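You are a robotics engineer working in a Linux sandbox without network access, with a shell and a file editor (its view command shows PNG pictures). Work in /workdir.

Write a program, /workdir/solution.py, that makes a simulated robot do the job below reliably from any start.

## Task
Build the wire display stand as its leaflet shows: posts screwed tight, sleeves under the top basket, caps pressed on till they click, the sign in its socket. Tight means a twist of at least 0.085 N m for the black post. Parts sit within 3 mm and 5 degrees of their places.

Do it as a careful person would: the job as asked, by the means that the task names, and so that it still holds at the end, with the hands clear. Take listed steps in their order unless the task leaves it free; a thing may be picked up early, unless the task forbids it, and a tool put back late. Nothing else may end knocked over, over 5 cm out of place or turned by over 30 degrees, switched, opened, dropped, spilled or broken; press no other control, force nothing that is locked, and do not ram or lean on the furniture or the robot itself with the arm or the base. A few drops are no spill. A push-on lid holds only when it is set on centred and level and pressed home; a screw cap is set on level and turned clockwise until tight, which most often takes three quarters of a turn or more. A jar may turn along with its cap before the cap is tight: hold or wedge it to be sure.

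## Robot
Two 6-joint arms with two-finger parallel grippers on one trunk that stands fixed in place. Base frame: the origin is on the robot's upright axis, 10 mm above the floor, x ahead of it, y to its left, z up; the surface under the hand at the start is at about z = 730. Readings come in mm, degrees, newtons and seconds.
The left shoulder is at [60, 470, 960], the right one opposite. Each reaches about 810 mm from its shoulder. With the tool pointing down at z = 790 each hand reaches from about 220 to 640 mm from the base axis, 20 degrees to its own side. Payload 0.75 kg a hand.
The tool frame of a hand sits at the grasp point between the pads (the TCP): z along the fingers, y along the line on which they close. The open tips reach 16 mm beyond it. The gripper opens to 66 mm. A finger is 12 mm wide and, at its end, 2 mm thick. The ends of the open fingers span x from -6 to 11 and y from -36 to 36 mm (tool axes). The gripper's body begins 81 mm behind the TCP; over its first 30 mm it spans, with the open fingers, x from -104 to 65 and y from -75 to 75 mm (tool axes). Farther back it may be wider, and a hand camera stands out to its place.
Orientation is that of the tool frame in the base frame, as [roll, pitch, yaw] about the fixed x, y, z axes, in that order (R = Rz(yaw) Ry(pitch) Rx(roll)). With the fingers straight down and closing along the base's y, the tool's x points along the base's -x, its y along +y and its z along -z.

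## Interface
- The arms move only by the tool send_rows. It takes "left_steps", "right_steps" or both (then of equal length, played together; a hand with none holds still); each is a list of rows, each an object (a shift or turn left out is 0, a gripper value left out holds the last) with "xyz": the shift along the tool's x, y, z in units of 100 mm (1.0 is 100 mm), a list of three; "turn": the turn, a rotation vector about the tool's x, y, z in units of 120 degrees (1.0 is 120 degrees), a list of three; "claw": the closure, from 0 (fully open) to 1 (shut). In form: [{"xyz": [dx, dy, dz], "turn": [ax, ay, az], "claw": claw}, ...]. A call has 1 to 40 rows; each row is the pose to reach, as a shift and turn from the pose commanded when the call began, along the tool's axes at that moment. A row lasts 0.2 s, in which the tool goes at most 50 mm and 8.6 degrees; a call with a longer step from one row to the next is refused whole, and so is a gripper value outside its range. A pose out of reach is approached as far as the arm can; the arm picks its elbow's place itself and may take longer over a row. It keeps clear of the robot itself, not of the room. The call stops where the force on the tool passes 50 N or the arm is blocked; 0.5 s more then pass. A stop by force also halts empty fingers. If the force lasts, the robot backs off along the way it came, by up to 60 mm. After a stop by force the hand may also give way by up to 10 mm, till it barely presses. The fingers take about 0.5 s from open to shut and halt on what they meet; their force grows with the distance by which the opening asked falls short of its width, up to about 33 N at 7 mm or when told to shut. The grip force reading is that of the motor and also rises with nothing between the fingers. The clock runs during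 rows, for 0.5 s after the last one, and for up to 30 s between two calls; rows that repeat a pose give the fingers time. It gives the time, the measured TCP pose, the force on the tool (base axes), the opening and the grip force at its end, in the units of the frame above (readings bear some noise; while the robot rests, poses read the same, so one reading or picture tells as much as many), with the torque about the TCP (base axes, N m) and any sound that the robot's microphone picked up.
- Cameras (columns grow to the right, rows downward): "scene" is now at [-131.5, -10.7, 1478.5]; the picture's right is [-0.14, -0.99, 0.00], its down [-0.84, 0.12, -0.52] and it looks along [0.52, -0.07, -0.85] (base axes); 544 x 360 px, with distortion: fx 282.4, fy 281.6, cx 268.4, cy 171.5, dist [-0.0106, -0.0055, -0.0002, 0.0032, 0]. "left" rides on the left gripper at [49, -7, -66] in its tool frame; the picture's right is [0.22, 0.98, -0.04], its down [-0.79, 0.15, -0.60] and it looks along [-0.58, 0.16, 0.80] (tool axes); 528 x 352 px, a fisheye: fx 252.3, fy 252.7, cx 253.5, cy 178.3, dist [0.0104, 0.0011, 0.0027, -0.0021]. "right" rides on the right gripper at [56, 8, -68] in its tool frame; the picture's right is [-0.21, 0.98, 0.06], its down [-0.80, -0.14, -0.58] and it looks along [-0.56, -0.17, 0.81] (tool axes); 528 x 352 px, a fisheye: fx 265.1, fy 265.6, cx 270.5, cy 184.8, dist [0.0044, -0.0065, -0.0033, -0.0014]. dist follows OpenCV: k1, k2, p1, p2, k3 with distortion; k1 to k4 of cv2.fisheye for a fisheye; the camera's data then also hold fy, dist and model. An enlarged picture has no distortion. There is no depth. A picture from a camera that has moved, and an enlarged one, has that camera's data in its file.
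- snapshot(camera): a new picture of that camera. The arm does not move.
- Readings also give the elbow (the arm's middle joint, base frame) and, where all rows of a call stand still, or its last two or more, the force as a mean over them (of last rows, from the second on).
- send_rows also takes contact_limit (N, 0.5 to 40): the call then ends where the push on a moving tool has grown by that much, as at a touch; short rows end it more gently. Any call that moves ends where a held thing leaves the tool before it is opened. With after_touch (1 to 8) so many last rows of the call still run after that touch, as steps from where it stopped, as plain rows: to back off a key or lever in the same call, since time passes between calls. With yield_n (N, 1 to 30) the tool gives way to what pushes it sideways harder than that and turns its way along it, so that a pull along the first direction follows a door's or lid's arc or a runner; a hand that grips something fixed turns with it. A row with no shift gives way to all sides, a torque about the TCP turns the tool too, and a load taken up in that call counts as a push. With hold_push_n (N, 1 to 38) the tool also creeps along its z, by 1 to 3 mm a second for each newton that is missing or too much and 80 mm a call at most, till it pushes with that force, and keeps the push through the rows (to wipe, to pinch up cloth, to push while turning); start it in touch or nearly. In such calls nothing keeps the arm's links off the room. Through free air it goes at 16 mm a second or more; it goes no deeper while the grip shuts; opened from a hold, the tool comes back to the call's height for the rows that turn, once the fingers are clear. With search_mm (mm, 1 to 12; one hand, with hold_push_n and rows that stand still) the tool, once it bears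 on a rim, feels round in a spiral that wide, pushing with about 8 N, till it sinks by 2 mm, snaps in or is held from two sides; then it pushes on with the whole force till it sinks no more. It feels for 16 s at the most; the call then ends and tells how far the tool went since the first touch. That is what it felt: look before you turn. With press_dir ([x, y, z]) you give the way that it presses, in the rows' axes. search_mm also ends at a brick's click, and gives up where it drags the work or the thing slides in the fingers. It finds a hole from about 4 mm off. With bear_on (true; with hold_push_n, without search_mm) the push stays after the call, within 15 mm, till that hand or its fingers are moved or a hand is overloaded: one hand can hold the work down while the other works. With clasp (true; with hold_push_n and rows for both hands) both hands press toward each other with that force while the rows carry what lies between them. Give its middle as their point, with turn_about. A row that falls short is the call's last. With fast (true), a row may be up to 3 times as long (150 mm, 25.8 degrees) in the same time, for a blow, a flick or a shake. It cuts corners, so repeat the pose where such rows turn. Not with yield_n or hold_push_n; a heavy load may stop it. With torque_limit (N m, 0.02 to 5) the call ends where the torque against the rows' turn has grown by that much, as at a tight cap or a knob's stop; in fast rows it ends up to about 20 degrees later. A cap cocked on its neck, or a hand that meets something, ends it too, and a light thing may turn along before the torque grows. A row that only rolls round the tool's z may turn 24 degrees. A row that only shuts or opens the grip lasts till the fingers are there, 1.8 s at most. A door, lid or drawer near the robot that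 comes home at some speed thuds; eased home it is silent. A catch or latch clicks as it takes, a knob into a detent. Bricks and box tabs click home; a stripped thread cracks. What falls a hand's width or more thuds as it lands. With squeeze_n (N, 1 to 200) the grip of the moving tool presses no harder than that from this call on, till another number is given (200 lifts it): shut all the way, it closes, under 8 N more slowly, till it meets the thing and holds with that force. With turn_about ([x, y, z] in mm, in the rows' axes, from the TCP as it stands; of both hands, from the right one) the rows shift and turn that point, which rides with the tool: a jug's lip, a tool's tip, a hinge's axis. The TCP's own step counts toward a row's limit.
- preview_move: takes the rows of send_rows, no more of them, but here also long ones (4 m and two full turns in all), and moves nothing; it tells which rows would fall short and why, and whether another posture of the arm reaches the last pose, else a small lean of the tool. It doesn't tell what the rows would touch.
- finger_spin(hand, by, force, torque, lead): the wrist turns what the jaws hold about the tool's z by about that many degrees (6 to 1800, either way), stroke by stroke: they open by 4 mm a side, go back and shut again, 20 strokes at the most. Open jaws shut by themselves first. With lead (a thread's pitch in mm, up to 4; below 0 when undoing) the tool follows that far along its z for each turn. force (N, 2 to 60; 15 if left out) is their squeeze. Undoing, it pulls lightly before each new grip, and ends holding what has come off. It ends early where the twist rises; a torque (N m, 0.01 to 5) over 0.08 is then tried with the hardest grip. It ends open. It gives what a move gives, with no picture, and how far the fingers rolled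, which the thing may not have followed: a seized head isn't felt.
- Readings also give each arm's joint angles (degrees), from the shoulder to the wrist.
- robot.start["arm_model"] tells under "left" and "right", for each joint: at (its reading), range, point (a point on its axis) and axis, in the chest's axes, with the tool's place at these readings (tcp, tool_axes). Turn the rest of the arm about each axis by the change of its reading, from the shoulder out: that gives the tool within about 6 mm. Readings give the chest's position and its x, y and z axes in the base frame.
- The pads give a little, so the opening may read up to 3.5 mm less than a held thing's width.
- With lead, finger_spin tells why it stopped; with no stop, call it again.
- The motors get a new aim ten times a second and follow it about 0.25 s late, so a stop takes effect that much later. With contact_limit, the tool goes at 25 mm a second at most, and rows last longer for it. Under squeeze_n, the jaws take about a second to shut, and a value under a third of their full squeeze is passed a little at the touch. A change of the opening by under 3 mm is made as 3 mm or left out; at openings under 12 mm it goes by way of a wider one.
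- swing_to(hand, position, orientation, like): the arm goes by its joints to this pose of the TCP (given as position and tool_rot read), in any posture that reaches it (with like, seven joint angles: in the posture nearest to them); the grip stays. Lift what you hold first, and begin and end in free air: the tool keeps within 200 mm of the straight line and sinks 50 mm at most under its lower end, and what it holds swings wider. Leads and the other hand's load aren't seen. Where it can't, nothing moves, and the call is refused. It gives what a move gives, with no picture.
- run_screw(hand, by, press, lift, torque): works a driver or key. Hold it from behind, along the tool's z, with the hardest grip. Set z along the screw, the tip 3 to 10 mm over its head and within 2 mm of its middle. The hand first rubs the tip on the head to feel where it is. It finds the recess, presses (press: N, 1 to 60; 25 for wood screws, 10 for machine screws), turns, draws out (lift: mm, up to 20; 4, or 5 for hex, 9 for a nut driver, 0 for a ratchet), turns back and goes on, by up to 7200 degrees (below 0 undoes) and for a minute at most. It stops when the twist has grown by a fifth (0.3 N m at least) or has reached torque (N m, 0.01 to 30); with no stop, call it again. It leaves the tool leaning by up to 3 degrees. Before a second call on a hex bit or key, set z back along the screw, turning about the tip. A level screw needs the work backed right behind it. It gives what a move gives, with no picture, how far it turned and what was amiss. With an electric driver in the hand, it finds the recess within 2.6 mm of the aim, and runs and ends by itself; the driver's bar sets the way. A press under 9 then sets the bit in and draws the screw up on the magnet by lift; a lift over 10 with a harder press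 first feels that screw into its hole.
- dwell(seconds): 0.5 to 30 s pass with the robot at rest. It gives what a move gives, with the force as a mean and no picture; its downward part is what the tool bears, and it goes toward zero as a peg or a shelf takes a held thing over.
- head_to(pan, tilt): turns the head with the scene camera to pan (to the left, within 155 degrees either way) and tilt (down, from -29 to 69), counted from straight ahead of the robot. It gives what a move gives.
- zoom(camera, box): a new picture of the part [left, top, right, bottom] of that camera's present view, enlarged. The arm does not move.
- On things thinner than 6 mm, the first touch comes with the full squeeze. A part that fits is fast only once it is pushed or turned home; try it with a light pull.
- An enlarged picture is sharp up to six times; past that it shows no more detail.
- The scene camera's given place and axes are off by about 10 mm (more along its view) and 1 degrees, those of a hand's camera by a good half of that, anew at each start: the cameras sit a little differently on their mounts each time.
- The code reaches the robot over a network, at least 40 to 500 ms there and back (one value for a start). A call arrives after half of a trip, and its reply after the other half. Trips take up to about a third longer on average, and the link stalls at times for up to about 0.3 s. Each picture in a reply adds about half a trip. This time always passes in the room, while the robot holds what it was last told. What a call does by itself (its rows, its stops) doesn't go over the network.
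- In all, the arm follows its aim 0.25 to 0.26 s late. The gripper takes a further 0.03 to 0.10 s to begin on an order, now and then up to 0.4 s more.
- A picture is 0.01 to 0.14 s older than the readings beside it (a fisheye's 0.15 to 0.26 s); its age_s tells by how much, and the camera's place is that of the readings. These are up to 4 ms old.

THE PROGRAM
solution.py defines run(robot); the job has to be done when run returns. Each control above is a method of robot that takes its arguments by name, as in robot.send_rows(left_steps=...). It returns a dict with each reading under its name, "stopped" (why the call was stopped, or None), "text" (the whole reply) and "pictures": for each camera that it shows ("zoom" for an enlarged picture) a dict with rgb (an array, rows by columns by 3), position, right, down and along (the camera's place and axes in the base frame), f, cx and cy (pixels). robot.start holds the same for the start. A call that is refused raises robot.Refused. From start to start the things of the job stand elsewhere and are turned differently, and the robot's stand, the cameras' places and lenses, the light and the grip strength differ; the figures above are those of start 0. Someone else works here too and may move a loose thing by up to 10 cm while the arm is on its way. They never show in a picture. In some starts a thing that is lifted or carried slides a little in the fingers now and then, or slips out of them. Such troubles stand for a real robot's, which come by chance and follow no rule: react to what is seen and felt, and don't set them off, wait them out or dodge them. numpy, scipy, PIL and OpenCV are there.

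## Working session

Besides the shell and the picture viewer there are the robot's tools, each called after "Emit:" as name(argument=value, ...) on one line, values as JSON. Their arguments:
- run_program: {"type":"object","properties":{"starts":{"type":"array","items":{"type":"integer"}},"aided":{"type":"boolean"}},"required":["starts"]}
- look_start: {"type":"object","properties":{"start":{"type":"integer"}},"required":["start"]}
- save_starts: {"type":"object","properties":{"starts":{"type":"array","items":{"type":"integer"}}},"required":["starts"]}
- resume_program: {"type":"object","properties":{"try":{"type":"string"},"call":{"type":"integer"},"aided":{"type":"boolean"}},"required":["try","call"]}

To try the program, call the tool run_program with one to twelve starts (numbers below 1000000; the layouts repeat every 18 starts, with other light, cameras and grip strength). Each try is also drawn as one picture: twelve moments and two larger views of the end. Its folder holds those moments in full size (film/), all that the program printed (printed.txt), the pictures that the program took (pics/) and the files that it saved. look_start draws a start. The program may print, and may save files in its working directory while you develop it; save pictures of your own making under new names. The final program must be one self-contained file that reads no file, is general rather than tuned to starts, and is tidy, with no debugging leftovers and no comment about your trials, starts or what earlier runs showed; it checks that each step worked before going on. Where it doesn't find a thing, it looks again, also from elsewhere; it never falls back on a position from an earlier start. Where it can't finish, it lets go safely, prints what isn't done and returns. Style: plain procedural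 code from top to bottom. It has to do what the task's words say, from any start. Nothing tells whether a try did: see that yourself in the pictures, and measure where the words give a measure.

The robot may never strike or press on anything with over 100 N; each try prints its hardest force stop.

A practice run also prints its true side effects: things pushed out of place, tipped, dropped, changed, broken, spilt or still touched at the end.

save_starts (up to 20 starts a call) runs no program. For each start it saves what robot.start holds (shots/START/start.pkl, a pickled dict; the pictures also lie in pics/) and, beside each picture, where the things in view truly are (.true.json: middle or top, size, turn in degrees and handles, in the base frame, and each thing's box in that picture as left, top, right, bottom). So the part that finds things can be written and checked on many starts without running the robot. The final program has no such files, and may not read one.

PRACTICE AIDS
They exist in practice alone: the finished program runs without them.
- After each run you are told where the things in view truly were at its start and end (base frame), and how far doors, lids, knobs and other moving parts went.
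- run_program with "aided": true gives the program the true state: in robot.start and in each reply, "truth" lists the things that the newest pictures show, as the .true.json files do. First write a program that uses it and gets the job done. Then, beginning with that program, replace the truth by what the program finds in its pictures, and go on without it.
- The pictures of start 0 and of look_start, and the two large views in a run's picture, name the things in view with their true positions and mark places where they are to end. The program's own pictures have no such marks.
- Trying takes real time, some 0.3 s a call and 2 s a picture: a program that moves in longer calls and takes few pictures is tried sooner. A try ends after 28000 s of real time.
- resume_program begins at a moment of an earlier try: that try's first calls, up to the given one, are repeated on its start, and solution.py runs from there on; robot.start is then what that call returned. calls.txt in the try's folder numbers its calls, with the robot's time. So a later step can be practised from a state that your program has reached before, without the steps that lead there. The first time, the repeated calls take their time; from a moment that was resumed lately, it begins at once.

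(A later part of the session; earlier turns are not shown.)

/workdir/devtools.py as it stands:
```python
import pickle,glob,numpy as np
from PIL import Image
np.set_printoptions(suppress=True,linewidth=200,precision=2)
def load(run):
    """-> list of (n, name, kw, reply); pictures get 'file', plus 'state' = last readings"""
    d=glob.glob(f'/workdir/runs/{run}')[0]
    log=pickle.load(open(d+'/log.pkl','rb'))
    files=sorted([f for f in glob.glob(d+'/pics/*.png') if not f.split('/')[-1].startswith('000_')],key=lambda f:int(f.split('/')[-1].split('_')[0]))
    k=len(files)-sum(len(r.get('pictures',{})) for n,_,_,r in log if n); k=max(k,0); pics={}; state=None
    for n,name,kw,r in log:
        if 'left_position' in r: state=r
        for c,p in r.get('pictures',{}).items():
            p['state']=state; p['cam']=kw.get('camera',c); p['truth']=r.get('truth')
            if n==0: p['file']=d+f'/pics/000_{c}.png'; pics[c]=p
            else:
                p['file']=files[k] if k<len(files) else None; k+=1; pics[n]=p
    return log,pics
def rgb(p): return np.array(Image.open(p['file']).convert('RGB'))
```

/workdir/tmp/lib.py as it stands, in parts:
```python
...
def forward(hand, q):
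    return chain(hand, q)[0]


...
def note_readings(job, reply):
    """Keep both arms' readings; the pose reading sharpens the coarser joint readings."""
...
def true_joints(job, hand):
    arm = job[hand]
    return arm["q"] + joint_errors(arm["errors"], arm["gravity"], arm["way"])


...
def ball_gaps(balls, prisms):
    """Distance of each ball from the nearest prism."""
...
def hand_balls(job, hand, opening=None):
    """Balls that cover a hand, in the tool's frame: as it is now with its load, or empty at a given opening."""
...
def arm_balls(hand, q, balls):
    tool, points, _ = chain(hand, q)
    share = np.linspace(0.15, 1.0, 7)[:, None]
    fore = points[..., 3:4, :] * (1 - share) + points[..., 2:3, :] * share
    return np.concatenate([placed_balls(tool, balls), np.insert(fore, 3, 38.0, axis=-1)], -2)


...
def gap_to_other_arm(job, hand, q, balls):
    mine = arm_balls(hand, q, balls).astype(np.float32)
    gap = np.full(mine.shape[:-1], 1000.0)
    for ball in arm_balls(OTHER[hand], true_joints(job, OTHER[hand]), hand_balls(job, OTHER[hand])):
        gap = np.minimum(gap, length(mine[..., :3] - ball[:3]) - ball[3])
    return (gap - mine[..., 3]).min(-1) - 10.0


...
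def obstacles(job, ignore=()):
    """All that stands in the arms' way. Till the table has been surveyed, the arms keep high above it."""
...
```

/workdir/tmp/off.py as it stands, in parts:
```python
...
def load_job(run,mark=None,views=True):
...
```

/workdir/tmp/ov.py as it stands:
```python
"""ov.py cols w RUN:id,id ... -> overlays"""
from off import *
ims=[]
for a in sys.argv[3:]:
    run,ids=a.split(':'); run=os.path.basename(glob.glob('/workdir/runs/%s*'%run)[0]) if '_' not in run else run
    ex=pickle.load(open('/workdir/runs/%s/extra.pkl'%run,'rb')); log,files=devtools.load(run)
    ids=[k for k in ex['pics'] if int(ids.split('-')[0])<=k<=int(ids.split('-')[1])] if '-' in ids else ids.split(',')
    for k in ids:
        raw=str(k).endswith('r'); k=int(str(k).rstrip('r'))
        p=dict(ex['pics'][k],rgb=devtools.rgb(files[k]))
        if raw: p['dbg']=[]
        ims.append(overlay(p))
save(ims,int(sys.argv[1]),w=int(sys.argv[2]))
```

Emit:
run_program(starts=[39,40,41,60,43,45,48,51], aided=true)

```text
start 39: the program ran to its end; ended at 1679 s after 1201 calls; force stops 0; side effects: none; picture: runs/041_start39/film.png
truly, at the start (base frame, mm): stand base middle [589.0, 101.0, 770.0], turned 78.0 degrees; top basket middle [398.0, 102.0, 749.0], turned -86.0 degrees; price sign middle [513.0, -143.0, 778.0], turned -97.0 degrees; tapered sleeve middle [617.0, -114.0, 750.0], turned -45.0 degrees; tapered sleeve middle [306.0, -103.0, 750.0], turned -62.0 degrees; tapered sleeve middle [392.0, -217.0, 750.0], turned -174.0 degrees; tapered sleeve middle [590.0, -203.0, 750.0], turned 126.0 degrees; black post middle [405.0, 336.0, 813.0], turned -8.0 degrees; post cap middle [443.0, -166.0, 749.0], turned 122.0 degrees; black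 post middle [453.0, 356.0, 813.0], turned 26.0 degrees; post cap middle [546.0, -64.0, 745.0], turned 93.0 degrees; black post middle [502.0, 376.0, 813.0], turned -40.0 degrees; post cap middle [417.0, -131.0, 749.0], turned 4.0 degrees; black post middle [550.0, 396.0, 813.0], turned -144.0 degrees; post cap middle [318.0, -195.0, 745.0], turned -94.0 degrees; cork parts board middle [436.0, -134.0, 746.0], turned -97.0 degrees
truly, at the end (base frame, mm): stand base middle [380.0, 37.0, 770.0], turned 83.0 degrees; top basket middle [379.0, 37.0, 900.0], turned -97.0 degrees; price sign middle [443.0, 29.0, 930.0], turned -97.0 degrees; tapered sleeve middle [311.0, -59.0, 898.0], turned -36.0 degrees; tapered sleeve middle [424.0, -73.0, 898.0], turned 119.0 degrees; black post middle [311.0, -60.0, 864.0], turned 131.0 degrees; post cap middle [424.0, -73.0, 933.0], turned -162.0 degrees; black post middle [448.0, 134.0, 864.0], turned -165.0 degrees; post cap middle [311.0, -60.0, 933.0], turned 106.0 degrees; black post middle [335.0, 148.0, 864.0], turned 113.0 degrees; black post middle [424.0, -73.0, 864.0], turned -1.0 degrees; desk lamp middle [484.0, -443.0, 1126.0], turned -148.0 degrees; desk lamp switch middle [483.0, -529.0, 920.0], slid to -0.0 (shut 0.0, open 2.0); post holder middle [477.0, 367.0, 753.0], turned -67.0 degrees; red tray middle [419.0, 521.0, 743.0], turned -50.0 degrees; cork parts board middle [434.0, -137.0, 746.0], turned -96.0 degrees
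truly, parts that move: desk lamp switch slides from 0 (shut) to 2 (open) mm: -0 at the start, -0 to -0 on the way, -0 at the end
real 1889 s, cpu 128 s

start 40: the program ran to its end; ended at 264 s after 182 calls; force stops 0; side effects: the hand isn't clear of rack base; picture: runs/041_start40/film.png
truly, at the start (base frame, mm): stand base middle [592.0, 39.0, 763.0], turned -95.0 degrees; top basket middle [394.0, 22.0, 743.0], turned -87.0 degrees; price sign middle [527.0, -217.0, 771.0], turned -93.0 degrees; tapered sleeve middle [388.0, -295.0, 744.0], turned -63.0 degrees; tapered sleeve middle [663.0, -217.0, 744.0], turned -164.0 degrees; tapered sleeve middle [323.0, -246.0, 744.0], turned -85.0 degrees; tapered sleeve middle [466.0, -303.0, 744.0], turned 105.0 degrees; black post middle [438.0, 242.0, 807.0], turned -179.0 degrees; post cap middle [320.0, -297.0, 739.0], turned 75.0 degrees; black post middle [481.0, 273.0, 807.0], turned -145.0 degrees; post cap middle [315.0, -170.0, 739.0], turned -172.0 degrees; black post middle [523.0, 304.0, 807.0], turned -42.0 degrees; post cap middle [623.0, -137.0, 739.0], turned 118.0 degrees; black post middle [566.0, 335.0, 807.0], turned -60.0 degrees; post cap middle [643.0, -278.0, 739.0], turned -109.0 degrees; cork parts board middle [449.0, -214.0, 740.0], turned -93.0 degrees
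truly, at the end (base frame, mm): stand base middle [592.0, 39.0, 763.0], turned -95.0 degrees; top basket middle [574.0, 39.0, 783.0], turned -5.0 degrees; price sign middle [527.0, -217.0, 771.0], turned -93.0 degrees; tapered sleeve middle [388.0, -295.0, 744.0], turned -63.0 degrees; tapered sleeve middle [663.0, -217.0, 744.0], turned -164.0 degrees; tapered sleeve middle [323.0, -246.0, 744.0], turned -85.0 degrees; tapered sleeve middle [466.0, -303.0, 744.0], turned 105.0 degrees; black post middle [438.0, 242.0, 807.0], turned -179.0 degrees; post cap middle [320.0, -297.0, 739.0], turned 75.0 degrees; black post middle [481.0, 273.0, 807.0], turned -145.0 degrees; post cap middle [315.0, -170.0, 739.0], turned -172.0 degrees; black post middle [523.0, 304.0, 807.0], turned -42.0 degrees; post cap middle [623.0, -137.0, 739.0], turned 118.0 degrees; black post middle [566.0, 335.0, 807.0], turned -60.0 degrees; post cap middle [643.0, -278.0, 739.0], turned -109.0 degrees; post holder middle [502.0, 289.0, 746.0], turned -54.0 degrees
<run_path>.Trouble: the left hand does not get round the base
real 254 s, cpu 33 s

start 41: the program ran to its end; ended at 666 s after 479 calls; force stops 1, the hardest at 59 N; side effects: none; picture: runs/041_start41/film.png
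truly, at the start (base frame, mm): stand base middle [605.0, -51.0, 775.0], turned -80.0 degrees; top basket middle [426.0, -1.0, 754.0], turned -77.0 degrees; price sign middle [543.0, -268.0, 783.0], turned -100.0 degrees; tapered sleeve middle [462.0, -345.0, 755.0], turned 83.0 degrees; tapered sleeve middle [684.0, -296.0, 755.0], turned 65.0 degrees; tapered sleeve middle [488.0, -147.0, 755.0], turned -148.0 degrees; tapered sleeve middle [325.0, -326.0, 755.0], turned 180.0 degrees; black post middle [514.0, 192.0, 818.0], turned -165.0 degrees; post cap middle [568.0, -333.0, 750.0], turned -104.0 degrees; black post middle [567.0, 190.0, 818.0], turned -83.0 degrees; post cap middle [396.0, -345.0, 750.0], turned 24.0 degrees; black post middle [620.0, 188.0, 818.0], turned -84.0 degrees; post cap middle [425.0, -157.0, 750.0], turned -3.0 degrees; black post middle [673.0, 186.0, 818.0], turned 165.0 degrees; post cap middle [617.0, -278.0, 750.0], turned 30.0 degrees; price block middle [410.0, 586.0, 763.0], turned -45.0 degrees
truly, at the end (base frame, mm): stand base middle [397.0, -5.0, 775.0], turned -99.0 degrees; top basket middle [377.0, -2.0, 794.0], turned 171.0 degrees; tapered sleeve middle [684.0, -296.0, 755.0], turned 65.0 degrees; black post middle [470.0, 90.0, 874.0], turned 167.0 degrees; black post middle [567.0, 190.0, 818.0], turned -83.0 degrees; black post middle [323.0, -100.0, 870.0], turned -173.0 degrees; black post middle [437.0, -118.0, 870.0], turned 78.0 degrees; post holder middle [593.0, 189.0, 758.0], turned -92.0 degrees; cork parts board middle [466.0, -254.0, 751.0], turned -100.0 degrees; stand leaflet middle [842.0, -128.0, 886.0], turned -94.0 degrees; red tray middle [438.0, 415.0, 748.0], turned -96.0 degrees
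<run_path>.Trouble: the right arm was stopped on its way: stopped (right hand): the force on the tool passed its limit at 59 N (the readings are from after the stop); the commanded pose is now the measured one
real 671 s, cpu 53 s

start 60: the program ran to its end; ended at 251 s after 193 calls; force stops 0; side effects: rack base is still touched; picture: runs/041_start60/film.png
truly, at the start (base frame, mm): stand base middle [602.0, 71.0, 762.0], turned -87.0 degrees; top basket middle [431.0, 77.0, 742.0], turned 100.0 degrees; price sign middle [576.0, -156.0, 770.0], turned -103.0 degrees; tapered sleeve middle [354.0, -165.0, 743.0], turned -109.0 degrees; tapered sleeve middle [412.0, -214.0, 743.0], turned 171.0 degrees; tapered sleeve middle [685.0, -139.0, 743.0], turned 128.0 degrees; tapered sleeve middle [420.0, -268.0, 743.0], turned -163.0 degrees; black post middle [414.0, 351.0, 805.0], turned 29.0 degrees; post cap middle [360.0, -111.0, 738.0], turned 45.0 degrees; black post middle [454.0, 318.0, 805.0], turned -62.0 degrees; post cap middle [366.0, -270.0, 738.0], turned 82.0 degrees; black post middle [494.0, 285.0, 805.0], turned 71.0 degrees; post cap middle [536.0, -234.0, 738.0], turned -126.0 degrees; black post middle [534.0, 252.0, 805.0], turned -17.0 degrees; post cap middle [340.0, 38.0, 738.0], turned 117.0 degrees; cork parts board middle [500.0, -139.0, 739.0], turned -103.0 degrees
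truly, at the end (base frame, mm): stand base middle [450.0, 62.0, 764.0], turned -91.0 degrees; top basket middle [435.0, 67.0, 783.0], turned -176.0 degrees; price sign middle [576.0, -156.0, 770.0], turned -103.0 degrees; tapered sleeve middle [354.0, -165.0, 743.0], turned -109.0 degrees; tapered sleeve middle [412.0, -214.0, 743.0], turned 171.0 degrees; tapered sleeve middle [685.0, -139.0, 743.0], turned 128.0 degrees; black post middle [368.0, 383.0, 805.0], turned 12.0 degrees; post cap middle [360.0, -111.0, 738.0], turned 45.0 degrees; black post middle [397.0, 340.0, 805.0], turned -79.0 degrees; black post middle [426.0, 297.0, 805.0], turned 54.0 degrees; black post middle [449.0, 255.0, 806.0], turned -34.0 degrees; post holder middle [411.0, 318.0, 746.0], turned -146.0 degrees; cork parts board middle [500.0, -139.0, 739.0], turned -103.0 degrees; red tray middle [355.0, 492.0, 736.0], turned -114.0 degrees; desk lamp middle [595.0, -478.0, 1118.0], turned -110.0 degrees; folded orange t-shirt middle [580.0, 525.0, 760.0]
truly, parts that move: desk lamp switch slides from 0 (shut) to 2 (open) mm: -0 at the start, -0 to -0 on the way, -0 at the end
<run_path>.Trouble: the left hand does not hold the base as it should (6.9 mm)
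real 262 s, cpu 28 s

start 43: the program ran to its end; ended at 1801 s after 1104 calls; force stops 0; side effects: rack cap is still touched; picture: runs/041_start43/film.png
truly, at the start (base frame, mm): stand base middle [601.0, 92.0, 778.0], turned -78.0 degrees; top basket middle [435.0, 39.0, 757.0], turned -86.0 degrees; price sign middle [539.0, -153.0, 785.0], turned -83.0 degrees; tapered sleeve middle [504.0, -241.0, 758.0], turned 87.0 degrees; tapered sleeve middle [653.0, -181.0, 758.0], turned -116.0 degrees; tapered sleeve middle [496.0, -191.0, 762.0], turned 28.0 degrees; tapered sleeve middle [591.0, -168.0, 760.0], turned 6.0 degrees; black post middle [382.0, 280.0, 820.0], turned -169.0 degrees; post cap middle [416.0, -146.0, 757.0], turned 98.0 degrees; black post middle [433.0, 291.0, 820.0], turned -35.0 degrees; post cap middle [607.0, -90.0, 754.0], turned 64.0 degrees; black post middle [484.0, 301.0, 820.0], turned 51.0 degrees; post cap middle [336.0, -159.0, 754.0], turned -94.0 degrees; black post middle [534.0, 312.0, 820.0], turned -102.0 degrees; post cap middle [433.0, -230.0, 754.0], turned 136.0 degrees; cork parts board middle [475.0, -152.0, 754.0], turned -85.0 degrees
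truly, at the end (base frame, mm): stand base middle [389.0, 25.0, 778.0], turned -95.0 degrees; top basket middle [389.0, 25.0, 907.0], turned -95.0 degrees; price sign middle [606.0, -150.0, 750.0], turned -92.0 degrees; tapered sleeve middle [324.0, -74.0, 905.0], turned 79.0 degrees; tapered sleeve middle [341.0, 133.0, 905.0], turned -79.0 degrees; tapered sleeve middle [454.0, 124.0, 905.0], turned 62.0 degrees; tapered sleeve middle [437.0, -83.0, 905.0], turned 136.0 degrees; black post middle [325.0, -74.0, 871.0], turned 33.0 degrees; post cap middle [336.0, 133.0, 997.0], turned 4.0 degrees; black post middle [454.0, 124.0, 871.0], turned 167.0 degrees; post cap middle [325.0, -74.0, 940.0], turned 121.0 degrees; black post middle [341.0, 133.0, 871.0], turned -100.0 degrees; post cap middle [454.0, 124.0, 940.0], turned -89.0 degrees; black post middle [437.0, -83.0, 871.0], turned 85.0 degrees; post cap middle [437.0, -83.0, 940.0], turned 116.0 degrees; post holder middle [458.0, 296.0, 761.0], turned -78.0 degrees
<run_path>.Trouble: the cap or the stand is not to be seen where it should be
real 1944 s, cpu 111 s

start 45: the program ran to its end; ended at 1118 s after 825 calls; force stops 0; side effects: rack sleeve is still touched; picture: runs/041_start45/film.png
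truly, at the start (base frame, mm): stand base middle [607.0, 82.0, 779.0], turned -79.0 degrees; top basket middle [425.0, 115.0, 759.0], turned -95.0 degrees; price sign middle [528.0, -160.0, 787.0], turned -102.0 degrees; tapered sleeve middle [675.0, -158.0, 760.0], turned 15.0 degrees; tapered sleeve middle [465.0, -107.0, 763.0], turned -62.0 degrees; tapered sleeve middle [495.0, -243.0, 760.0], turned 163.0 degrees; tapered sleeve middle [473.0, -163.0, 763.0], turned -86.0 degrees; black post middle [467.0, 373.0, 822.0], turned -16.0 degrees; post cap middle [407.0, -34.0, 755.0], turned 89.0 degrees; black post middle [515.0, 352.0, 822.0], turned 132.0 degrees; post cap middle [314.0, -240.0, 755.0], turned 38.0 degrees; black post middle [563.0, 331.0, 822.0], turned -126.0 degrees; post cap middle [357.0, -230.0, 755.0], turned 128.0 degrees; black post middle [610.0, 310.0, 822.0], turned -36.0 degrees; post cap middle [318.0, -142.0, 755.0], turned -19.0 degrees; cork parts board middle [453.0, -144.0, 756.0], turned -102.0 degrees
truly, at the end (base frame, mm): stand base middle [384.0, 45.0, 779.0], turned -112.0 degrees; top basket middle [367.0, 52.0, 798.0], turned -21.0 degrees; price sign middle [528.0, -161.0, 787.0], turned -102.0 degrees; tapered sleeve middle [675.0, -158.0, 760.0], turned 15.0 degrees; tapered sleeve middle [397.0, -73.0, 907.0], turned -34.0 degrees; tapered sleeve middle [495.0, -243.0, 760.0], turned 163.0 degrees; tapered sleeve middle [291.0, -30.0, 964.0], turned -16.0 degrees; black post middle [292.0, -30.0, 873.0], turned 27.0 degrees; black post middle [371.0, 163.0, 873.0], turned -160.0 degrees; post cap middle [314.0, -240.0, 755.0], turned 38.0 degrees; black post middle [397.0, -73.0, 873.0], turned -83.0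 degrees; post cap middle [357.0, -230.0, 755.0], turned 128.0 degrees; black post middle [476.0, 120.0, 873.0], turned 11.0 degrees; post cap middle [318.0, -142.0, 755.0], turned -19.0 degrees; cork parts board middle [452.0, -145.0, 756.0], turned -102.0 degrees; post holder middle [538.0, 342.0, 763.0], turned -114.0 degrees
<run_path>.Trouble: the sleeve does not go onto its seat
real 1171 s, cpu 83 s

start 48: the program ran to its end; ended at 287 s after 213 calls; force stops 0; side effects: none; picture: runs/041_start48/film.png
truly, at the start (base frame, mm): stand base middle [595.0, 123.0, 762.0], turned -111.0 degrees; top basket middle [408.0, 116.0, 742.0], turned -96.0 degrees; price sign middle [523.0, -126.0, 770.0], turned -104.0 degrees; tapered sleeve middle [310.0, 175.0, 743.0], turned -68.0 degrees; tapered sleeve middle [631.0, -108.0, 743.0], turned -79.0 degrees; tapered sleeve middle [334.0, -190.0, 743.0], turned 31.0 degrees; tapered sleeve middle [594.0, -81.0, 743.0], turned 68.0 degrees; black post middle [457.0, 288.0, 805.0], turned 30.0 degrees; post cap middle [473.0, -135.0, 742.0], turned -139.0 degrees; black post middle [507.0, 302.0, 805.0], turned 58.0 degrees; post cap middle [322.0, -24.0, 739.0], turned 15.0 degrees; black post middle [556.0, 316.0, 805.0], turned -82.0 degrees; post cap middle [392.0, -194.0, 739.0], turned 113.0 degrees; black post middle [605.0, 330.0, 805.0], turned 124.0 degrees; post cap middle [426.0, -55.0, 742.0], turned -15.0 degrees; cork parts board middle [449.0, -108.0, 739.0], turned -104.0 degrees
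truly, at the end (base frame, mm): stand base middle [411.0, 92.0, 762.0], turned -108.0 degrees; top basket middle [408.0, 97.0, 781.0], turned 177.0 degrees; price sign middle [523.0, -126.0, 770.0], turned -104.0 degrees; tapered sleeve middle [410.0, 417.0, 743.0], turned -22.0 degrees; tapered sleeve middle [631.0, -108.0, 743.0], turned -79.0 degrees; tapered sleeve middle [594.0, -81.0, 743.0], turned 68.0 degrees; black post middle [458.0, 288.0, 805.0], turned 27.0 degrees; black post middle [507.0, 302.0, 805.0], turned 57.0 degrees; post cap middle [322.0, -24.0, 739.0], turned 15.0 degrees; black post middle [556.0, 316.0, 805.0], turned -82.0 degrees; black post middle [605.0, 330.0, 805.0], turned 124.0 degrees; post cap middle [426.0, -55.0, 742.0], turned -15.0 degrees; desk lamp middle [466.0, -412.0, 1119.0], turned -138.0 degrees; post holder middle [531.0, 309.0, 746.0], turned -74.0 degrees; cork parts board middle [449.0, -108.0, 739.0], turned -104.0 degrees; ink pad lid middle [439.0, -731.0, 906.0], turned to -0.0 degrees (shut 0.0, open 175.0)
truly, parts that move: ink pad lid turns from 0 (shut) to 175 (open) degrees: -0 at the start, -0 to -0 on the way, -0 at the end
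<run_path>.Trouble: the base has not come to its work place
real 300 s, cpu 34 s

start 51: the program ran to its end; ended at 269 s after 203 calls; force stops 0; side effects: none; picture: runs/041_start51/film.png
truly, at the start (base frame, mm): stand base middle [601.0, 73.0, 782.0], turned -87.0 degrees; top basket middle [414.0, 76.0, 760.0], turned -96.0 degrees; price sign middle [552.0, -131.0, 790.0], turned -91.0 degrees; tapered sleeve middle [348.0, -222.0, 761.0], turned 110.0 degrees; tapered sleeve middle [628.0, -136.0, 761.0], turned -91.0 degrees; tapered sleeve middle [477.0, -80.0, 765.0], turned 117.0 degrees; tapered sleeve middle [594.0, -230.0, 761.0], turned 25.0 degrees; black post middle [438.0, 334.0, 827.0], turned -82.0 degrees; post cap middle [338.0, -128.0, 757.0], turned -159.0 degrees; black post middle [485.0, 307.0, 827.0], turned 164.0 degrees; post cap middle [392.0, -172.0, 760.0], turned 57.0 degrees; black post middle [533.0, 279.0, 827.0], turned 63.0 degrees; post cap middle [391.0, -248.0, 757.0], turned -150.0 degrees; black post middle [580.0, 252.0, 827.0], turned 105.0 degrees; post cap middle [447.0, -227.0, 757.0], turned 41.0 degrees; post holder middle [509.0, 293.0, 764.0], turned -120.0 degrees
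truly, at the end (base frame, mm): stand base middle [386.0, 61.0, 782.0], turned -89.0 degrees; top basket middle [398.0, 74.0, 802.0], turned 25.0 degrees; price sign middle [552.0, -131.0, 790.0], turned -91.0 degrees; tapered sleeve middle [348.0, -222.0, 761.0], turned 110.0 degrees; tapered sleeve middle [628.0, -136.0, 761.0], turned -91.0 degrees; black post middle [438.0, 334.0, 827.0], turned -82.0 degrees; post cap middle [338.0, -128.0, 757.0], turned -159.0 degrees; black post middle [485.0, 307.0, 827.0], turned 164.0 degrees; post cap middle [392.0, -172.0, 760.0], turned 57.0 degrees; black post middle [533.0, 279.0, 827.0], turned 63.0 degrees; black post middle [580.0, 252.0, 827.0], turned 105.0 degrees; desk lamp middle [544.0, -386.0, 1136.0], turned -131.0 degrees; desk lamp switch middle [567.0, -468.0, 930.0], slid to -0.0 (shut 0.0, open 2.0); cork parts board middle [472.0, -130.0, 757.0], turned -91.0 degrees; post holder middle [509.0, 293.0, 764.0], turned -120.0 degrees
truly, parts that move: desk lamp switch slides from 0 (shut) to 2 (open) mm: -0 at the start, -0 to -0 on the way, -0 at the end
<run_path>.Trouble: the base has not come to its work place
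real 282 s, cpu 30 s
```

```bash
cd /workdir; for s in 40 60 48 51; do echo == $s; grep -v '  fit' runs/041_start$s/notes.txt | sed -n '/MARK survey/,$p' | cut -c1-190; done
```

```text
== 40
145 MARK survey
145 MARK place
155 close in basket [ 0.28 -0.29 -1.4 ]
156 grip left basket 3.40 [-0.64 -0.    1.27]
169 MARK park
169 MARK clear
182 close in base [-1.58  0.75 -4.11]
slide_base:2166 > take_hold:1869 > close_in:1846 <run_path>.Trouble: the left hand does not get round the base
== 60
129 MARK survey
129 MARK place
139 close in basket [-0.72 -0.25 -0.23]
140 grip left basket 3.30 [-0.56  0.    0.55]
154 MARK park
154 clear cap [344.05  34.95 732.67]
164 close in cap [-0.76 -0.47  0.19]
165 grip left cap 19.80 [ 0.04 -0.   -0.2 ]
177 MARK clear
187 close in base [-0.17 -0.01  0.51]
188 grip left base 3.60 [ 0.1  -0.   -0.53]
slide_base:2174 > check_grip:1797 <run_path>.Trouble: the left hand does not hold the base as it should (6.9 mm)
== 48
148 MARK survey
148 MARK place
157 close in basket [-0.17  0.22  1.02]
158 grip left basket 3.20 [-0.09  0.   -1.03]
170 MARK park
170 clear sleeve [315.81 169.83 732.48]
178 close in sleeve [ 0.03 -0.64 -0.66]
179 grip left sleeve 18.90 [-0.51 -0.    0.66]
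190 MARK clear
200 close in base [ 0.84  0.35 -0.19]
201 grip left base 3.50 [-0.58  0.    0.36]
213 slid [-13.63   6.09   0.16   0.02   0.13  -5.93] [-18.37   1.29   1.62  -0.04   0.8  -16.86]
slide_base:2183 <run_path>.Trouble: the base has not come to its work place
== 51
130 MARK survey
130 MARK place
141 close in basket [-0.39 -1.03 -0.64]
142 grip left basket 3.40 [ 0.14 -0.    0.68]
154 MARK park
154 clear sleeve [472.5  -77.06 752.31]
166 close in sleeve [0.27 0.2  1.17]
167 grip left sleeve 19.60 [ 0.74 -0.   -0.92]
179 MARK clear
190 close in base [-0.17  0.11  0.28]
191 grip left base 3.60 [-0.01  0.   -0.32]
203 slid [-8.7  -1.31 -1.29 -0.05 -0.34 -1.75] [-30.57 -11.6   -0.38  -0.03   1.71 -24.41]
slide_base:2183 <run_path>.Trouble: the base has not come to its work place
```

```bash
cd /workdir; grep -v '  fit' runs/041_start39/notes.txt | grep -v 'MARK\|close in\|grip\| True [-0-9]' | cut -c1-150
```

```text
5 shelves [(0.77, 422), (0.89, 362)]
49 cal left 10 16 [0.12 0.23 0.05 0.4  0.28 0.48] [-0.03 -0.4   0.24  3.54  0.87 -0.43]
101 cal right 11 14 [0.27 1.15 0.13 0.35 0.28 0.82] [ 0.31  0.31  0.69 -0.87  0.1  -0.94]
136 found sign [0.75, 0.17, 0.17, 0.13, 0.12] [0.9  0.14 0.04 0.   0.07]
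136 found post [0.76, 0.62, 0.62, 0.54] [0.64 0.73 0.77 0.85]
136 found sleeve [0.82, 0.76, 0.63, 0.51] [0.93 0.88 0.92 0.99]
136 found cap [0.96, 0.96, 0.95, 0.93] [0.91 0.88 0.7  0.74]
136 socket [0.82 0.09]
176 slid [-6.12 -0.11 -1.38  0.22 -0.12 -0.68] [ 2.75  1.62 -2.1   0.13 -0.28 -8.23]
195 fetch post 0 left 1.37 28.00
228 probe post 0 [0.1  0.58 3.95] [ 1.52  1.9  -5.02] [-2.5  4.7  0.9]
231 seen [ 0.94  0.14 -4.27] [-0.2   0.14 -0.3 ]
236 placed post [1.16 4.   0.32]
281 stop stopped in row 23 (right hand): the torque grew by the amount asked; the commanded pose is now the measured one
286 stroke 4 [-0.23 -0.75 -0.69] False 18.02 [-0.07  0.1   0.11  0.09  0.18  0.15] [ 1.44  0.25 -0.12]
291 screwed [ True  True] [1.01 0.04 0.23]
291 fetch post 3 left 0.39 16.00
323 probe post 0 [-0.17  0.34  3.34] [-1.27 -0.51 -4.75] [-4.2  9.2  0.7]
326 seen [ 0.81  0.48 -7.67] [ 0.15  0.25 -0.1 ]
331 placed post [0.92 0.73 0.1 ]
375 stop stopped in row 27 (right hand): the torque grew by the amount asked; the commanded pose is now the measured one
380 stroke 4 [-0.07 -0.66 -0.51] False 47.54 [-0.12  0.13  0.1   0.18  0.16  0.18] [ 3.48 -3.37 -0.45]
385 screwed [ True  True] [4.61 0.55 0.18]
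385 fetch post 1 left 0.22 8.00
419 probe post 0 [0.46 0.26 2.96] [ 3.26  4.16 -0.63] [-5.4  4.   4.1]
431 probe post 1 [-0.29  0.07  3.45] [ 0.34  1.66 -4.35] [-1.1  1.4  1.5]
434 seen [ 0.07  0.2  -4.06] [ 0.29  0.45 -0.1 ]
439 placed post [0.32 3.7  0.22]
480 stop stopped in row 23 (left hand): the torque grew by the amount asked; the commanded pose is now the measured one
485 stroke 4 [ 0.58 -0.25 -0.79] False -23.19 [-0.14  0.11  0.08  0.07  0.15  0.22] [-0.42 -0.05 -0.27]
490 screwed [ True  True] [0.38 0.4  0.09]
490 fetch post 2 left 0.15 8.00
518 probe post 0 [ 0.39 -0.27  3.02] [ 0.53  0.43 -5.3 ] [-2.6  4.3  2.7]
521 seen [ 0.04  0.09 -5.07] [0.08 0.07 0.45]
526 placed post [0.71 1.15 0.19]
566 stop stopped in row 25 (left hand): the torque grew by the amount asked; the commanded pose is now the measured one
571 stroke 4 [ 0.03 -0.03 -0.55] False -30.81 [-0.08  0.05  0.11  0.1   0.13  0.12] [-0.96 -1.91  0.07]
578 stop stopped in row 3 (left hand): the torque grew by the amount asked; the commanded pose is now the measured one
583 stroke 5 [ 0.84 -0.4   0.21] False 124.32 [-0.08  0.11 -0.01  0.1   0.15  0.28] [-0.59 -0.5   0.54]
588 screwed [ True  True] [0.91 0.59 0.08]
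588 fetch sleeve 0 right 2.21 0.00
619 probe sleeve 0 [-0.11 -0.41  2.3 ] [-0.04 -0.71 -5.77] [-6.5 -7.3 -1.1]
622 seen [-0.12 -0.19 -5.08] [-0.64  0.72  0.36]
623 down [-0.24  0.43 -0.21] [ 5.3  6.  10.7]
628 placed sleeve [0.86 0.38 0.26]
628 fetch sleeve 3 right 1.13 24.00
667 probe sleeve 0 [ 0.34 -0.05  2.88] [-0.55  0.05 -5.77] [-1.9 -3.6  0.7]
670 seen [-0.18  0.14 -5.6 ] [-0.78  0.08  0.39]
671 down [-0.85 -0.14 -0.59] [-0.1  0.1  2.6]
676 placed sleeve [1.84 0.81 0.06]
676 fetch sleeve 1 right 6.36 48.00
708 probe sleeve 0 [0.13 0.37 1.9 ] [ 0.2  -0.17 -7.27] [-5.1 -9.9 -0.9]
711 seen [ 0.4   0.07 -7.21] [-0.94 -0.26  0.58]
712 down [ 0.17 -0.63 -0.47] [2.2 3.5 3.9]
717 placed sleeve [0.51 0.13 0.31]
717 fetch sleeve 2 right 3.46 36.00
750 probe sleeve 0 [ 0.39 -0.16  1.84] [-0.32  0.12 -5.84] [-2.9 -5.6  1. ]
753 seen [-0.19  0.62 -5.77] [-0.57  0.12  0.04]
754 down [-0.04 -0.44 -0.99] [0.4 2.9 2.5]
759 placed sleeve [ 0.96 -1.01  0.15]
759 fetch basket 0 left 1.38 12.09
795 probe basket 0 [0.17 0.47 1.95] [ 1.    0.2  -6.26] [-2.3  3.2 -1.5]
798 seen [ 0.18 -0.5  -9.52] [ 0.97  0.74 -0.31]
807 probe basket 0 [ 0.3  -0.01  3.36] [ 0.07 -0.67 -5.54] [-1.7  1.1 -0.6]
810 seen [-0.1  -0.83 -6.03] [ 0.73  0.46 -0.22]
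811 down [ 0.35 -0.41 -0.69] [ 0.  -1.2  1.2]
816 placed basket [ 0.86 -0.92  0.24]
816 fetch cap 0 right 0.76 4.00
852 probe cap 0 [ 0.01 -0.38  2.54] [-1.53  0.64 -1.8 ] [2.3 2.4 7.2]
859 probe cap 1 [0.11 0.13 3.11] [ 0.44 -1.01 -4.79] [-4.6 -4.9 -0.1]
862 seen [ 0.05 -0.58 -4.54] [-0.45  0.55  0.05]
867 placed cap [0.51 0.4  0.14]
880 press 10 [-2.43 -0.98 -3.03] [-8.4 -8.4  1.6] False
881 press 16 [-3.02 -1.17 -5.26] [-7.9 -8.3  3.6] False
882 heard: snap
882 press 22 [-3.14 -1.96 -8.29] [-4.4 -5.  10.2] True
887 pressed [ True  True] [ 0.82 -0.14  0.16]
887 fetch cap 3 right 0.83 16.00
923 probe cap 0 [ 0.02 -0.15  2.93] [ 0.19  0.29 -2.61] [-1.1 -0.3  2.1]
926 seen [ 0.42  0.18 -2.69] [-0.5   0.07  0.09]
931 placed cap [0.97 0.85 0.23]
942 press 10 [-1.01 -2.4  -4.46] [-5.1 -7.8  0.8] False
943 press 16 [-1.52 -2.94 -6.18] [ -6.7 -10.    2.7] False
944 heard: snap
944 press 22 [-2.03 -3.81 -8.95] [ -7.7 -11.    9.1] True
949 pressed [ True  True] [0.76 0.02 0.13]
949 fetch cap 1 right 5.79 48.00
964 refused it found no way there; nothing moved
967 refused it found no way there; nothing moved
983 probe cap 0 [-0.19  0.22  4.11] [-0.96  0.47 -1.34] [-2.8 -3.5  2.1]
996 probe cap 1 [ 0.14 -0.35  3.38] [ 0.23 -0.33 -1.84] [2.5 3.4 3.7]
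1008 probe cap 2 [-0.01  0.03  2.45] [-0.36  0.02 -1.2 ] [-2.9 -4.7  2.2]
1020 probe cap 3 [0.46 0.25 4.08] [ 0.23  0.04 -1.94] [0.8 1.3 3.2]
1031 probe cap 4 [-1.22 -0.4   2.43] [-1.67 -0.58 -2.04] [-1.  -3.7  2.1]
1045 probe cap 5 [ 0.9  -1.04  6.27] [ 0.72 -1.27 -3.78] [-0.4 -0.9  2.9]
1048 seen [ 1.41 -0.45 -3.1 ] [-0.75 -0.59  0.61]
1053 placed cap [0.71 2.16 0.53]
1065 press 10 [-0.14 -0.07 -2.02] [-6.2  5.8  2.8] False
1066 press 16 [-0.24 -0.19 -1.43] [ 1.3 -1.2  8.8] False
1067 heard: snap
1067 press 22 [ 0.14 -0.58 -2.07] [-4.1  4.2 13. ] True
1072 pressed [ True  True] [ 1.01 -0.68  0.21]
1072 fetch cap 2 right 3.48 36.00
1092 refused it found no way there; nothing moved
1094 refused it found no way there; nothing moved
1113 probe cap 0 [-0.02  0.21  3.2 ] [ 0.11 -0.79 -6.08] [ -6.8 -10.2  -1.1]
1116 seen [ 0.19 -0.58 -5.3 ] [-0.57  0.19 -0.24]
1121 placed cap [0.92 0.81 0.15]
1132 press 10 [ 0.25  0.85 -1.77] [-1.  -0.8  5.7] False
1133 heard: snap
1133 press 16 [-0.02  1.   -2.2 ] [-0.6  1.6  7.9] True
1138 pressed [ True  True] [ 0.76 -0.37  0.19]
1146 fetch sign 0 right 2.32 28.14
1186 probe sign 0 [ 0.21 -0.3   2.02] [-0.9   0.78 -4.15] [-0.8 -0.4  2.2]
1189 seen [-0.83  0.92 -3.4 ] [-0.22 -0.35 -0.19]
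1190 down [-1.13  0.37  4.89] [11.5 12.2  1.5]
1195 placed sign [0.12 0.16 0.26]
```

```bash
cd /workdir; cat tools_log.py | head -20; python tools_log.py 041_start40 172 182 | cut -c1-200; python tools_log.py 041_start60 186 193 | cut -c1-200;  grep -v '  fit' runs/041_start41/notes.txt | tail -8 | cut -c1-200; python tools_log.py 041_start41 472 480 | cut -c1-200; grep 'found post' runs/041_start*/notes.txt
```

```text
import pickle,sys,numpy as np
np.set_printoptions(suppress=True,linewidth=200)
run=sys.argv[1]; a=int(sys.argv[2]); b=int(sys.argv[3])
log=pickle.load(open(f'runs/{run}/log.pkl','rb'))
std={'text','t','truth','pictures','chest position','chest axes','head pan, tilt','arm_model','taken'}
for n,name,kw,r in log:
    if a<=n<=b and name not in('zoom','snapshot'):
        hs=[h for h in('left','right') if h+'_steps' in kw or kw.get('hand')==h]
        o={k:v for k,v in r.items() if k not in std and not k.startswith(('left_','right_')) and 'joints allow' not in k and v is not None}
        print(n,name,{k:(len(v) if k.endswith('steps') else v) for k,v in kw.items() if k not in('position','orientation','like','hand')},'t',r.get('t'),*[f"{h[0]} p{r[h+'_position']} q{np.delete(r[h+'_joint angles'],2).tolist()} F{r[h+'_wrist_force']} M{r[h+'_ft_torque']} w{r[h+'_width']} g{r[h+'_grip_force']}".replace(', ',',') for h in hs if h+'_position' in r],o)
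172 dwell {'seconds': 0.5} t 252.1 {}
174 send_rows {'left_steps': 7} t 254.8 l p[602.1,144.4,804.1] q[28.4,61.9,38.1,9.0,67.5,24.2] F[-6.5,4.2,2.0] M[0.01,0.18,0.0] w15.3 g0.0 {}
175 dwell {'seconds': 0.5} t 256.0 {}
177 send_rows {'left_steps': 7} t 258.6 l p[601.4,145.5,776.2] q[28.4,64.1,39.0,9.0,64.7,23.7] F[-11.7,6.1,2.2] M[0.04,0.23,-0.02] w15.3 g0.0 {}
178 send_rows {'left_steps': 1} t 259.6 l p[605.6,141.4,784.8] q[28.6,64.0,37.7,8.8,64.9,23.8] F[-1.6,0.7,-1.6] M[-0.02,0.01,0.04] w15.3 g0.0 {}
179 send_rows {'left_steps': 1} t 260.5 l p[601.2,144.0,775.4] q[28.6,64.1,39.2,8.8,64.3,23.7] F[-11.8,6.9,1.2] M[-0.17,-0.16,0.04] w15.3 g0.0 {}
180 send_rows {'left_steps': 1} t 261.5 l p[604.6,142.3,781.8] q[28.6,63.9,38.6,8.8,64.3,23.6] F[4.1,-1.3,-5.0] M[0.03,-0.03,-0.02] w15.3 g0.0 {}
181 send_rows {'left_steps': 1} t 262.5 l p[601.2,144.3,774.8] q[28.5,64.0,39.6,8.9,64.0,23.4] F[14.4,-7.8,-3.3] M[0.13,0.17,-0.02] w15.3 g0.0 {}
182 send_rows {'left_steps': 1} t 263.4 l p[605.0,142.9,784.2] q[28.5,63.6,38.6,8.9,64.4,23.3] F[1.8,-1.6,-5.0] M[0.03,-0.23,0.04] w15.3 g0.0 {}
186 send_rows {'left_steps': 6} t 239.4 l p[599.6,182.5,770.5] q[30.3,68.3,30.9,-7.2,76.9,30.2] F[7.0,-4.2,0.4] M[0.08,0.2,0.06] w15.8 g0.1 {}
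187 send_rows {'left_steps': 1} t 240.4 l p[602.3,183.3,775.1] q[30.1,68.0,30.5,-7.1,77.1,30.3] F[2.8,-2.1,-6.0] M[-0.09,-0.2,-0.02] w15.8 g0.2 {}
188 send_rows {'left_steps': 1, 'squeeze_n': 200} t 241.4 l p[602.3,180.6,780.1] q[30.4,68.0,29.6,-7.2,77.8,30.2] F[9.3,-6.6,-0.2] M[0.16,0.14,0.03] w3.6 g32.9 {}
189 send_rows {'left_steps': 23} t 246.7 l p[460.6,174.2,778.4] q[38.4,39.6,86.4,-6.4,49.0,20.2] F[12.0,-7.4,-2.0] M[0.56,0.24,0.53] w10.2 g32.5 {}
190 send_rows {'left_steps': 2} t 247.7 l p[458.9,175.4,778.2] q[38.4,39.5,86.7,-6.5,49.2,20.2] F[9.2,-3.8,-4.0] M[0.04,-0.14,0.43] w9.2 g32.8 {}
191 send_rows {'left_steps': 2} t 248.8 l p[460.1,174.4,778.4] q[38.4,39.5,86.7,-6.5,48.9,20.3] F[4.7,-0.3,-3.2] M[0.33,0.04,0.51] w8.6 g33.3 {}
192 send_rows {'left_steps': 2} t 249.8 l p[459.6,172.7,779.6] q[38.7,39.4,86.6,-6.6,48.9,20.5] F[4.9,0.3,-3.4] M[0.06,-0.16,0.49] w7.9 g32.5 {}
193 send_rows {'left_steps': 2} t 251.1 l p[456.6,168.3,781.3] q[39.2,39.3,86.3,-6.6,49.3,20.5] F[6.1,-1.8,-8.7] M[0.09,-0.06,0.47] w6.9 g32.7 {}
451 close in post [-0.74 -0.31 -1.  ]
452 grip left post 13.90 [ 0.77 -0.    0.9 ]
453 MARK has-post1
470 probe post 0 [-0.25  0.28  2.23] [-0.22 -0.03 -6.04] [-10.2   9.1  -1.8]
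473 seen [ 0.01  0.03 -5.55] [0.26 0.1  0.15]
478 placed post [0.3  3.19 0.17]
478 MARK on-post1
<lambda>:2268 > fit_part:2241 > screw_in:2052 > nearer_hand:2040 > park:1027 > travel:384 > swing:373 <run_path>.Trouble: the right arm was stopped on its way: stopped (right hand): the force on the t
474 send_rows {'left_steps': 1, 'squeeze_n': 200} t 658.8 l p[473.2,86.8,936.1] q[43.9,39.9,53.5,-3.1,79.2,-0.5] F[-6.9,6.6,-1.1] M[-0.08,-0.01,0.0] w34.0 g0.0 {}
475 send_rows {'left_steps': 12} t 661.8 l p[473.9,86.6,1004.7] q[43.9,41.4,37.7,-3.1,93.3,-0.5] F[-11.4,11.5,-5.3] M[-0.18,-0.11,-0.02] w34.0 g0.1 {}
476 dwell {'seconds': 0.5} t 662.9 {}
479 swing_to {} t 665.9 r p[559.8,-45.7,930.3] q[27.5,48.9,55.0,59.3,57.6,-73.8] F[-5.9,-2.8,-2.0] M[0.05,0.0,-0.08] w65.7 g0.1 {'stopped': 'stopped (right hand): the force on the tool passed its limi
runs/041_start39/notes.txt:136 found post [0.76, 0.62, 0.62, 0.54] [0.64 0.73 0.77 0.85]
runs/041_start40/notes.txt:145 found post [0.73, 0.69, 0.65, 0.55] [0.56 0.66 0.6  0.76]
runs/041_start41/notes.txt:129 found post [0.66, 0.62, 0.55, 0.46] [0.54 0.58 0.59 0.64]
runs/041_start43/notes.txt:131 found post [0.64, 0.53, 0.51, 0.4] [0.65 0.65 0.62 0.62]
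runs/041_start45/notes.txt:129 found post [0.71, 0.67, 0.66, 0.61] [0.52 0.76 0.65 0.66]
runs/041_start48/notes.txt:148 found post [0.55, 0.53, 0.51, 0.45] [0.72 0.7  0.7  0.75]
runs/041_start51/notes.txt:130 found post [0.72, 0.63, 0.63, 0.51] [0.55 0.62 0.57 0.61]
runs/041_start60/notes.txt:129 found post [0.6, 0.54, 0.53, 0.39] [0.84 0.76 0.66 0.79]
```

```bash
cd /workdir/tmp; cat cmds.py; cat > v5.py <<'E'
from off import *
job=load_job('041_start41','on-post1',False)
L={n:(name,kw,r) for n,name,kw,r in job['log']}
q0=true_joints(job,'right'); q1=np.delete(L[479][1]['like'],2); print(q0,q1,L[479][2]['text'][:300], L[476][2]['t'],L[479][2]['t'])
B=hand_balls(job,'right'); P=obstacles(job)
for q in np.linspace(q0,q1,20)[:8]:
    b=arm_balls('right',q,B); g=ball_gaps(b,P); print(forward('right',q)[:3,3],g.min().round(),g.argmin(),gap_to_other_arm(job,'right',q,B).round())
note_readings(job,L[479][2]); q=true_joints(job,'right'); b=arm_balls('right',q,B); g=ball_gaps(b,P); print(q,g.min(),b[g.argmin()],gap_to_other_arm(job,'right',q,B))
E
python v5.py; python ov.py 2 600 041_start41:477,478
```

```text
from off import *
def commands(run):
    log=pickle.load(open(f'/workdir/runs/{run}/log.pkl','rb')); cmd={}; out=[]
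    for n,name,kw,r in log:
        if 'left_position' not in r: continue
        for h in HANDS:
            q=np.delete(r[h+'_joint angles'],2); did=False
            if name=='swing_to' and kw['hand']==h:
                cmd[h]=pose(Rotation.from_euler('xyz',kw['orientation'],degrees=True).as_matrix(),kw['position']); did=True
            if name=='send_rows' and h+'_steps' in kw and h in cmd:
                row=kw[h+'_steps'][-1]; cmd[h]=cmd[h]@pose(rot_of(np.array(row.get('turn',[0,0,0]))*120.),np.array(row.get('xyz',[0,0,0]))*100.); did=True
            if did:
                if r['stopped']: cmd[h]=forward(h,q)
                out.append((n,h,q,solve_near(h,cmd[h],q),cmd[h],r))
    return out
if __name__=='__main__':
    for n,h,q,qc,c,r in commands(sys.argv[1]):
        if int(sys.argv[2])<=n<=int(sys.argv[3]): print(n,h[0],q,'q-cmd',q-qc,'p-cmd',np.array(r[h+'_position'])-c[:3,3],'F',r[h+'_wrist_force'],'g',gravity_torques(h,q)[1:3],'STOP' if r['stopped'] else '')
[ 37.74  61.76  43.48  51.98  58.64 -53.65] [ 25.52  34.96  57.06  60.4   57.36 -77.46] t: 665.9
left_position: [474.0, 86.4, 1004.7]
left_tool_rot: [176.8, 7.6, 135.7]
left_wrist_force: [2.9, -3.3, 1.8]
left_ft_torque: [0.15, 0.13, -0.01]
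left_width: 34.0
left_grip_force: 0.1
left_joint angles: [43.9, 41.4, 0.0, 37.6, -3.2, 93.3, -0.5]
left_elbow: [234.9, 301.0, 1145.9]
right_position 662.9 665.9
[495.36  36.9  841.94] 18.0 15 57.0
[501.13  32.96 854.56] 28.0 0 60.0
[506.67  28.8  867.16] 32.0 0 62.0
[511.98  24.41 879.75] 37.0 0 53.0
[517.04  19.82 892.31] 42.0 0 44.0
[521.86  15.03 904.85] 48.0 0 37.0
[526.42  10.04 917.35] 50.0 51 31.0
[530.72   4.86 929.81] 50.0 51 28.0
[ 28.5   49.21  54.75  56.31  57.36 -74.53] 39.930073 [499.01 -93.08 954.77  18.  ] 67.53366967333903
```

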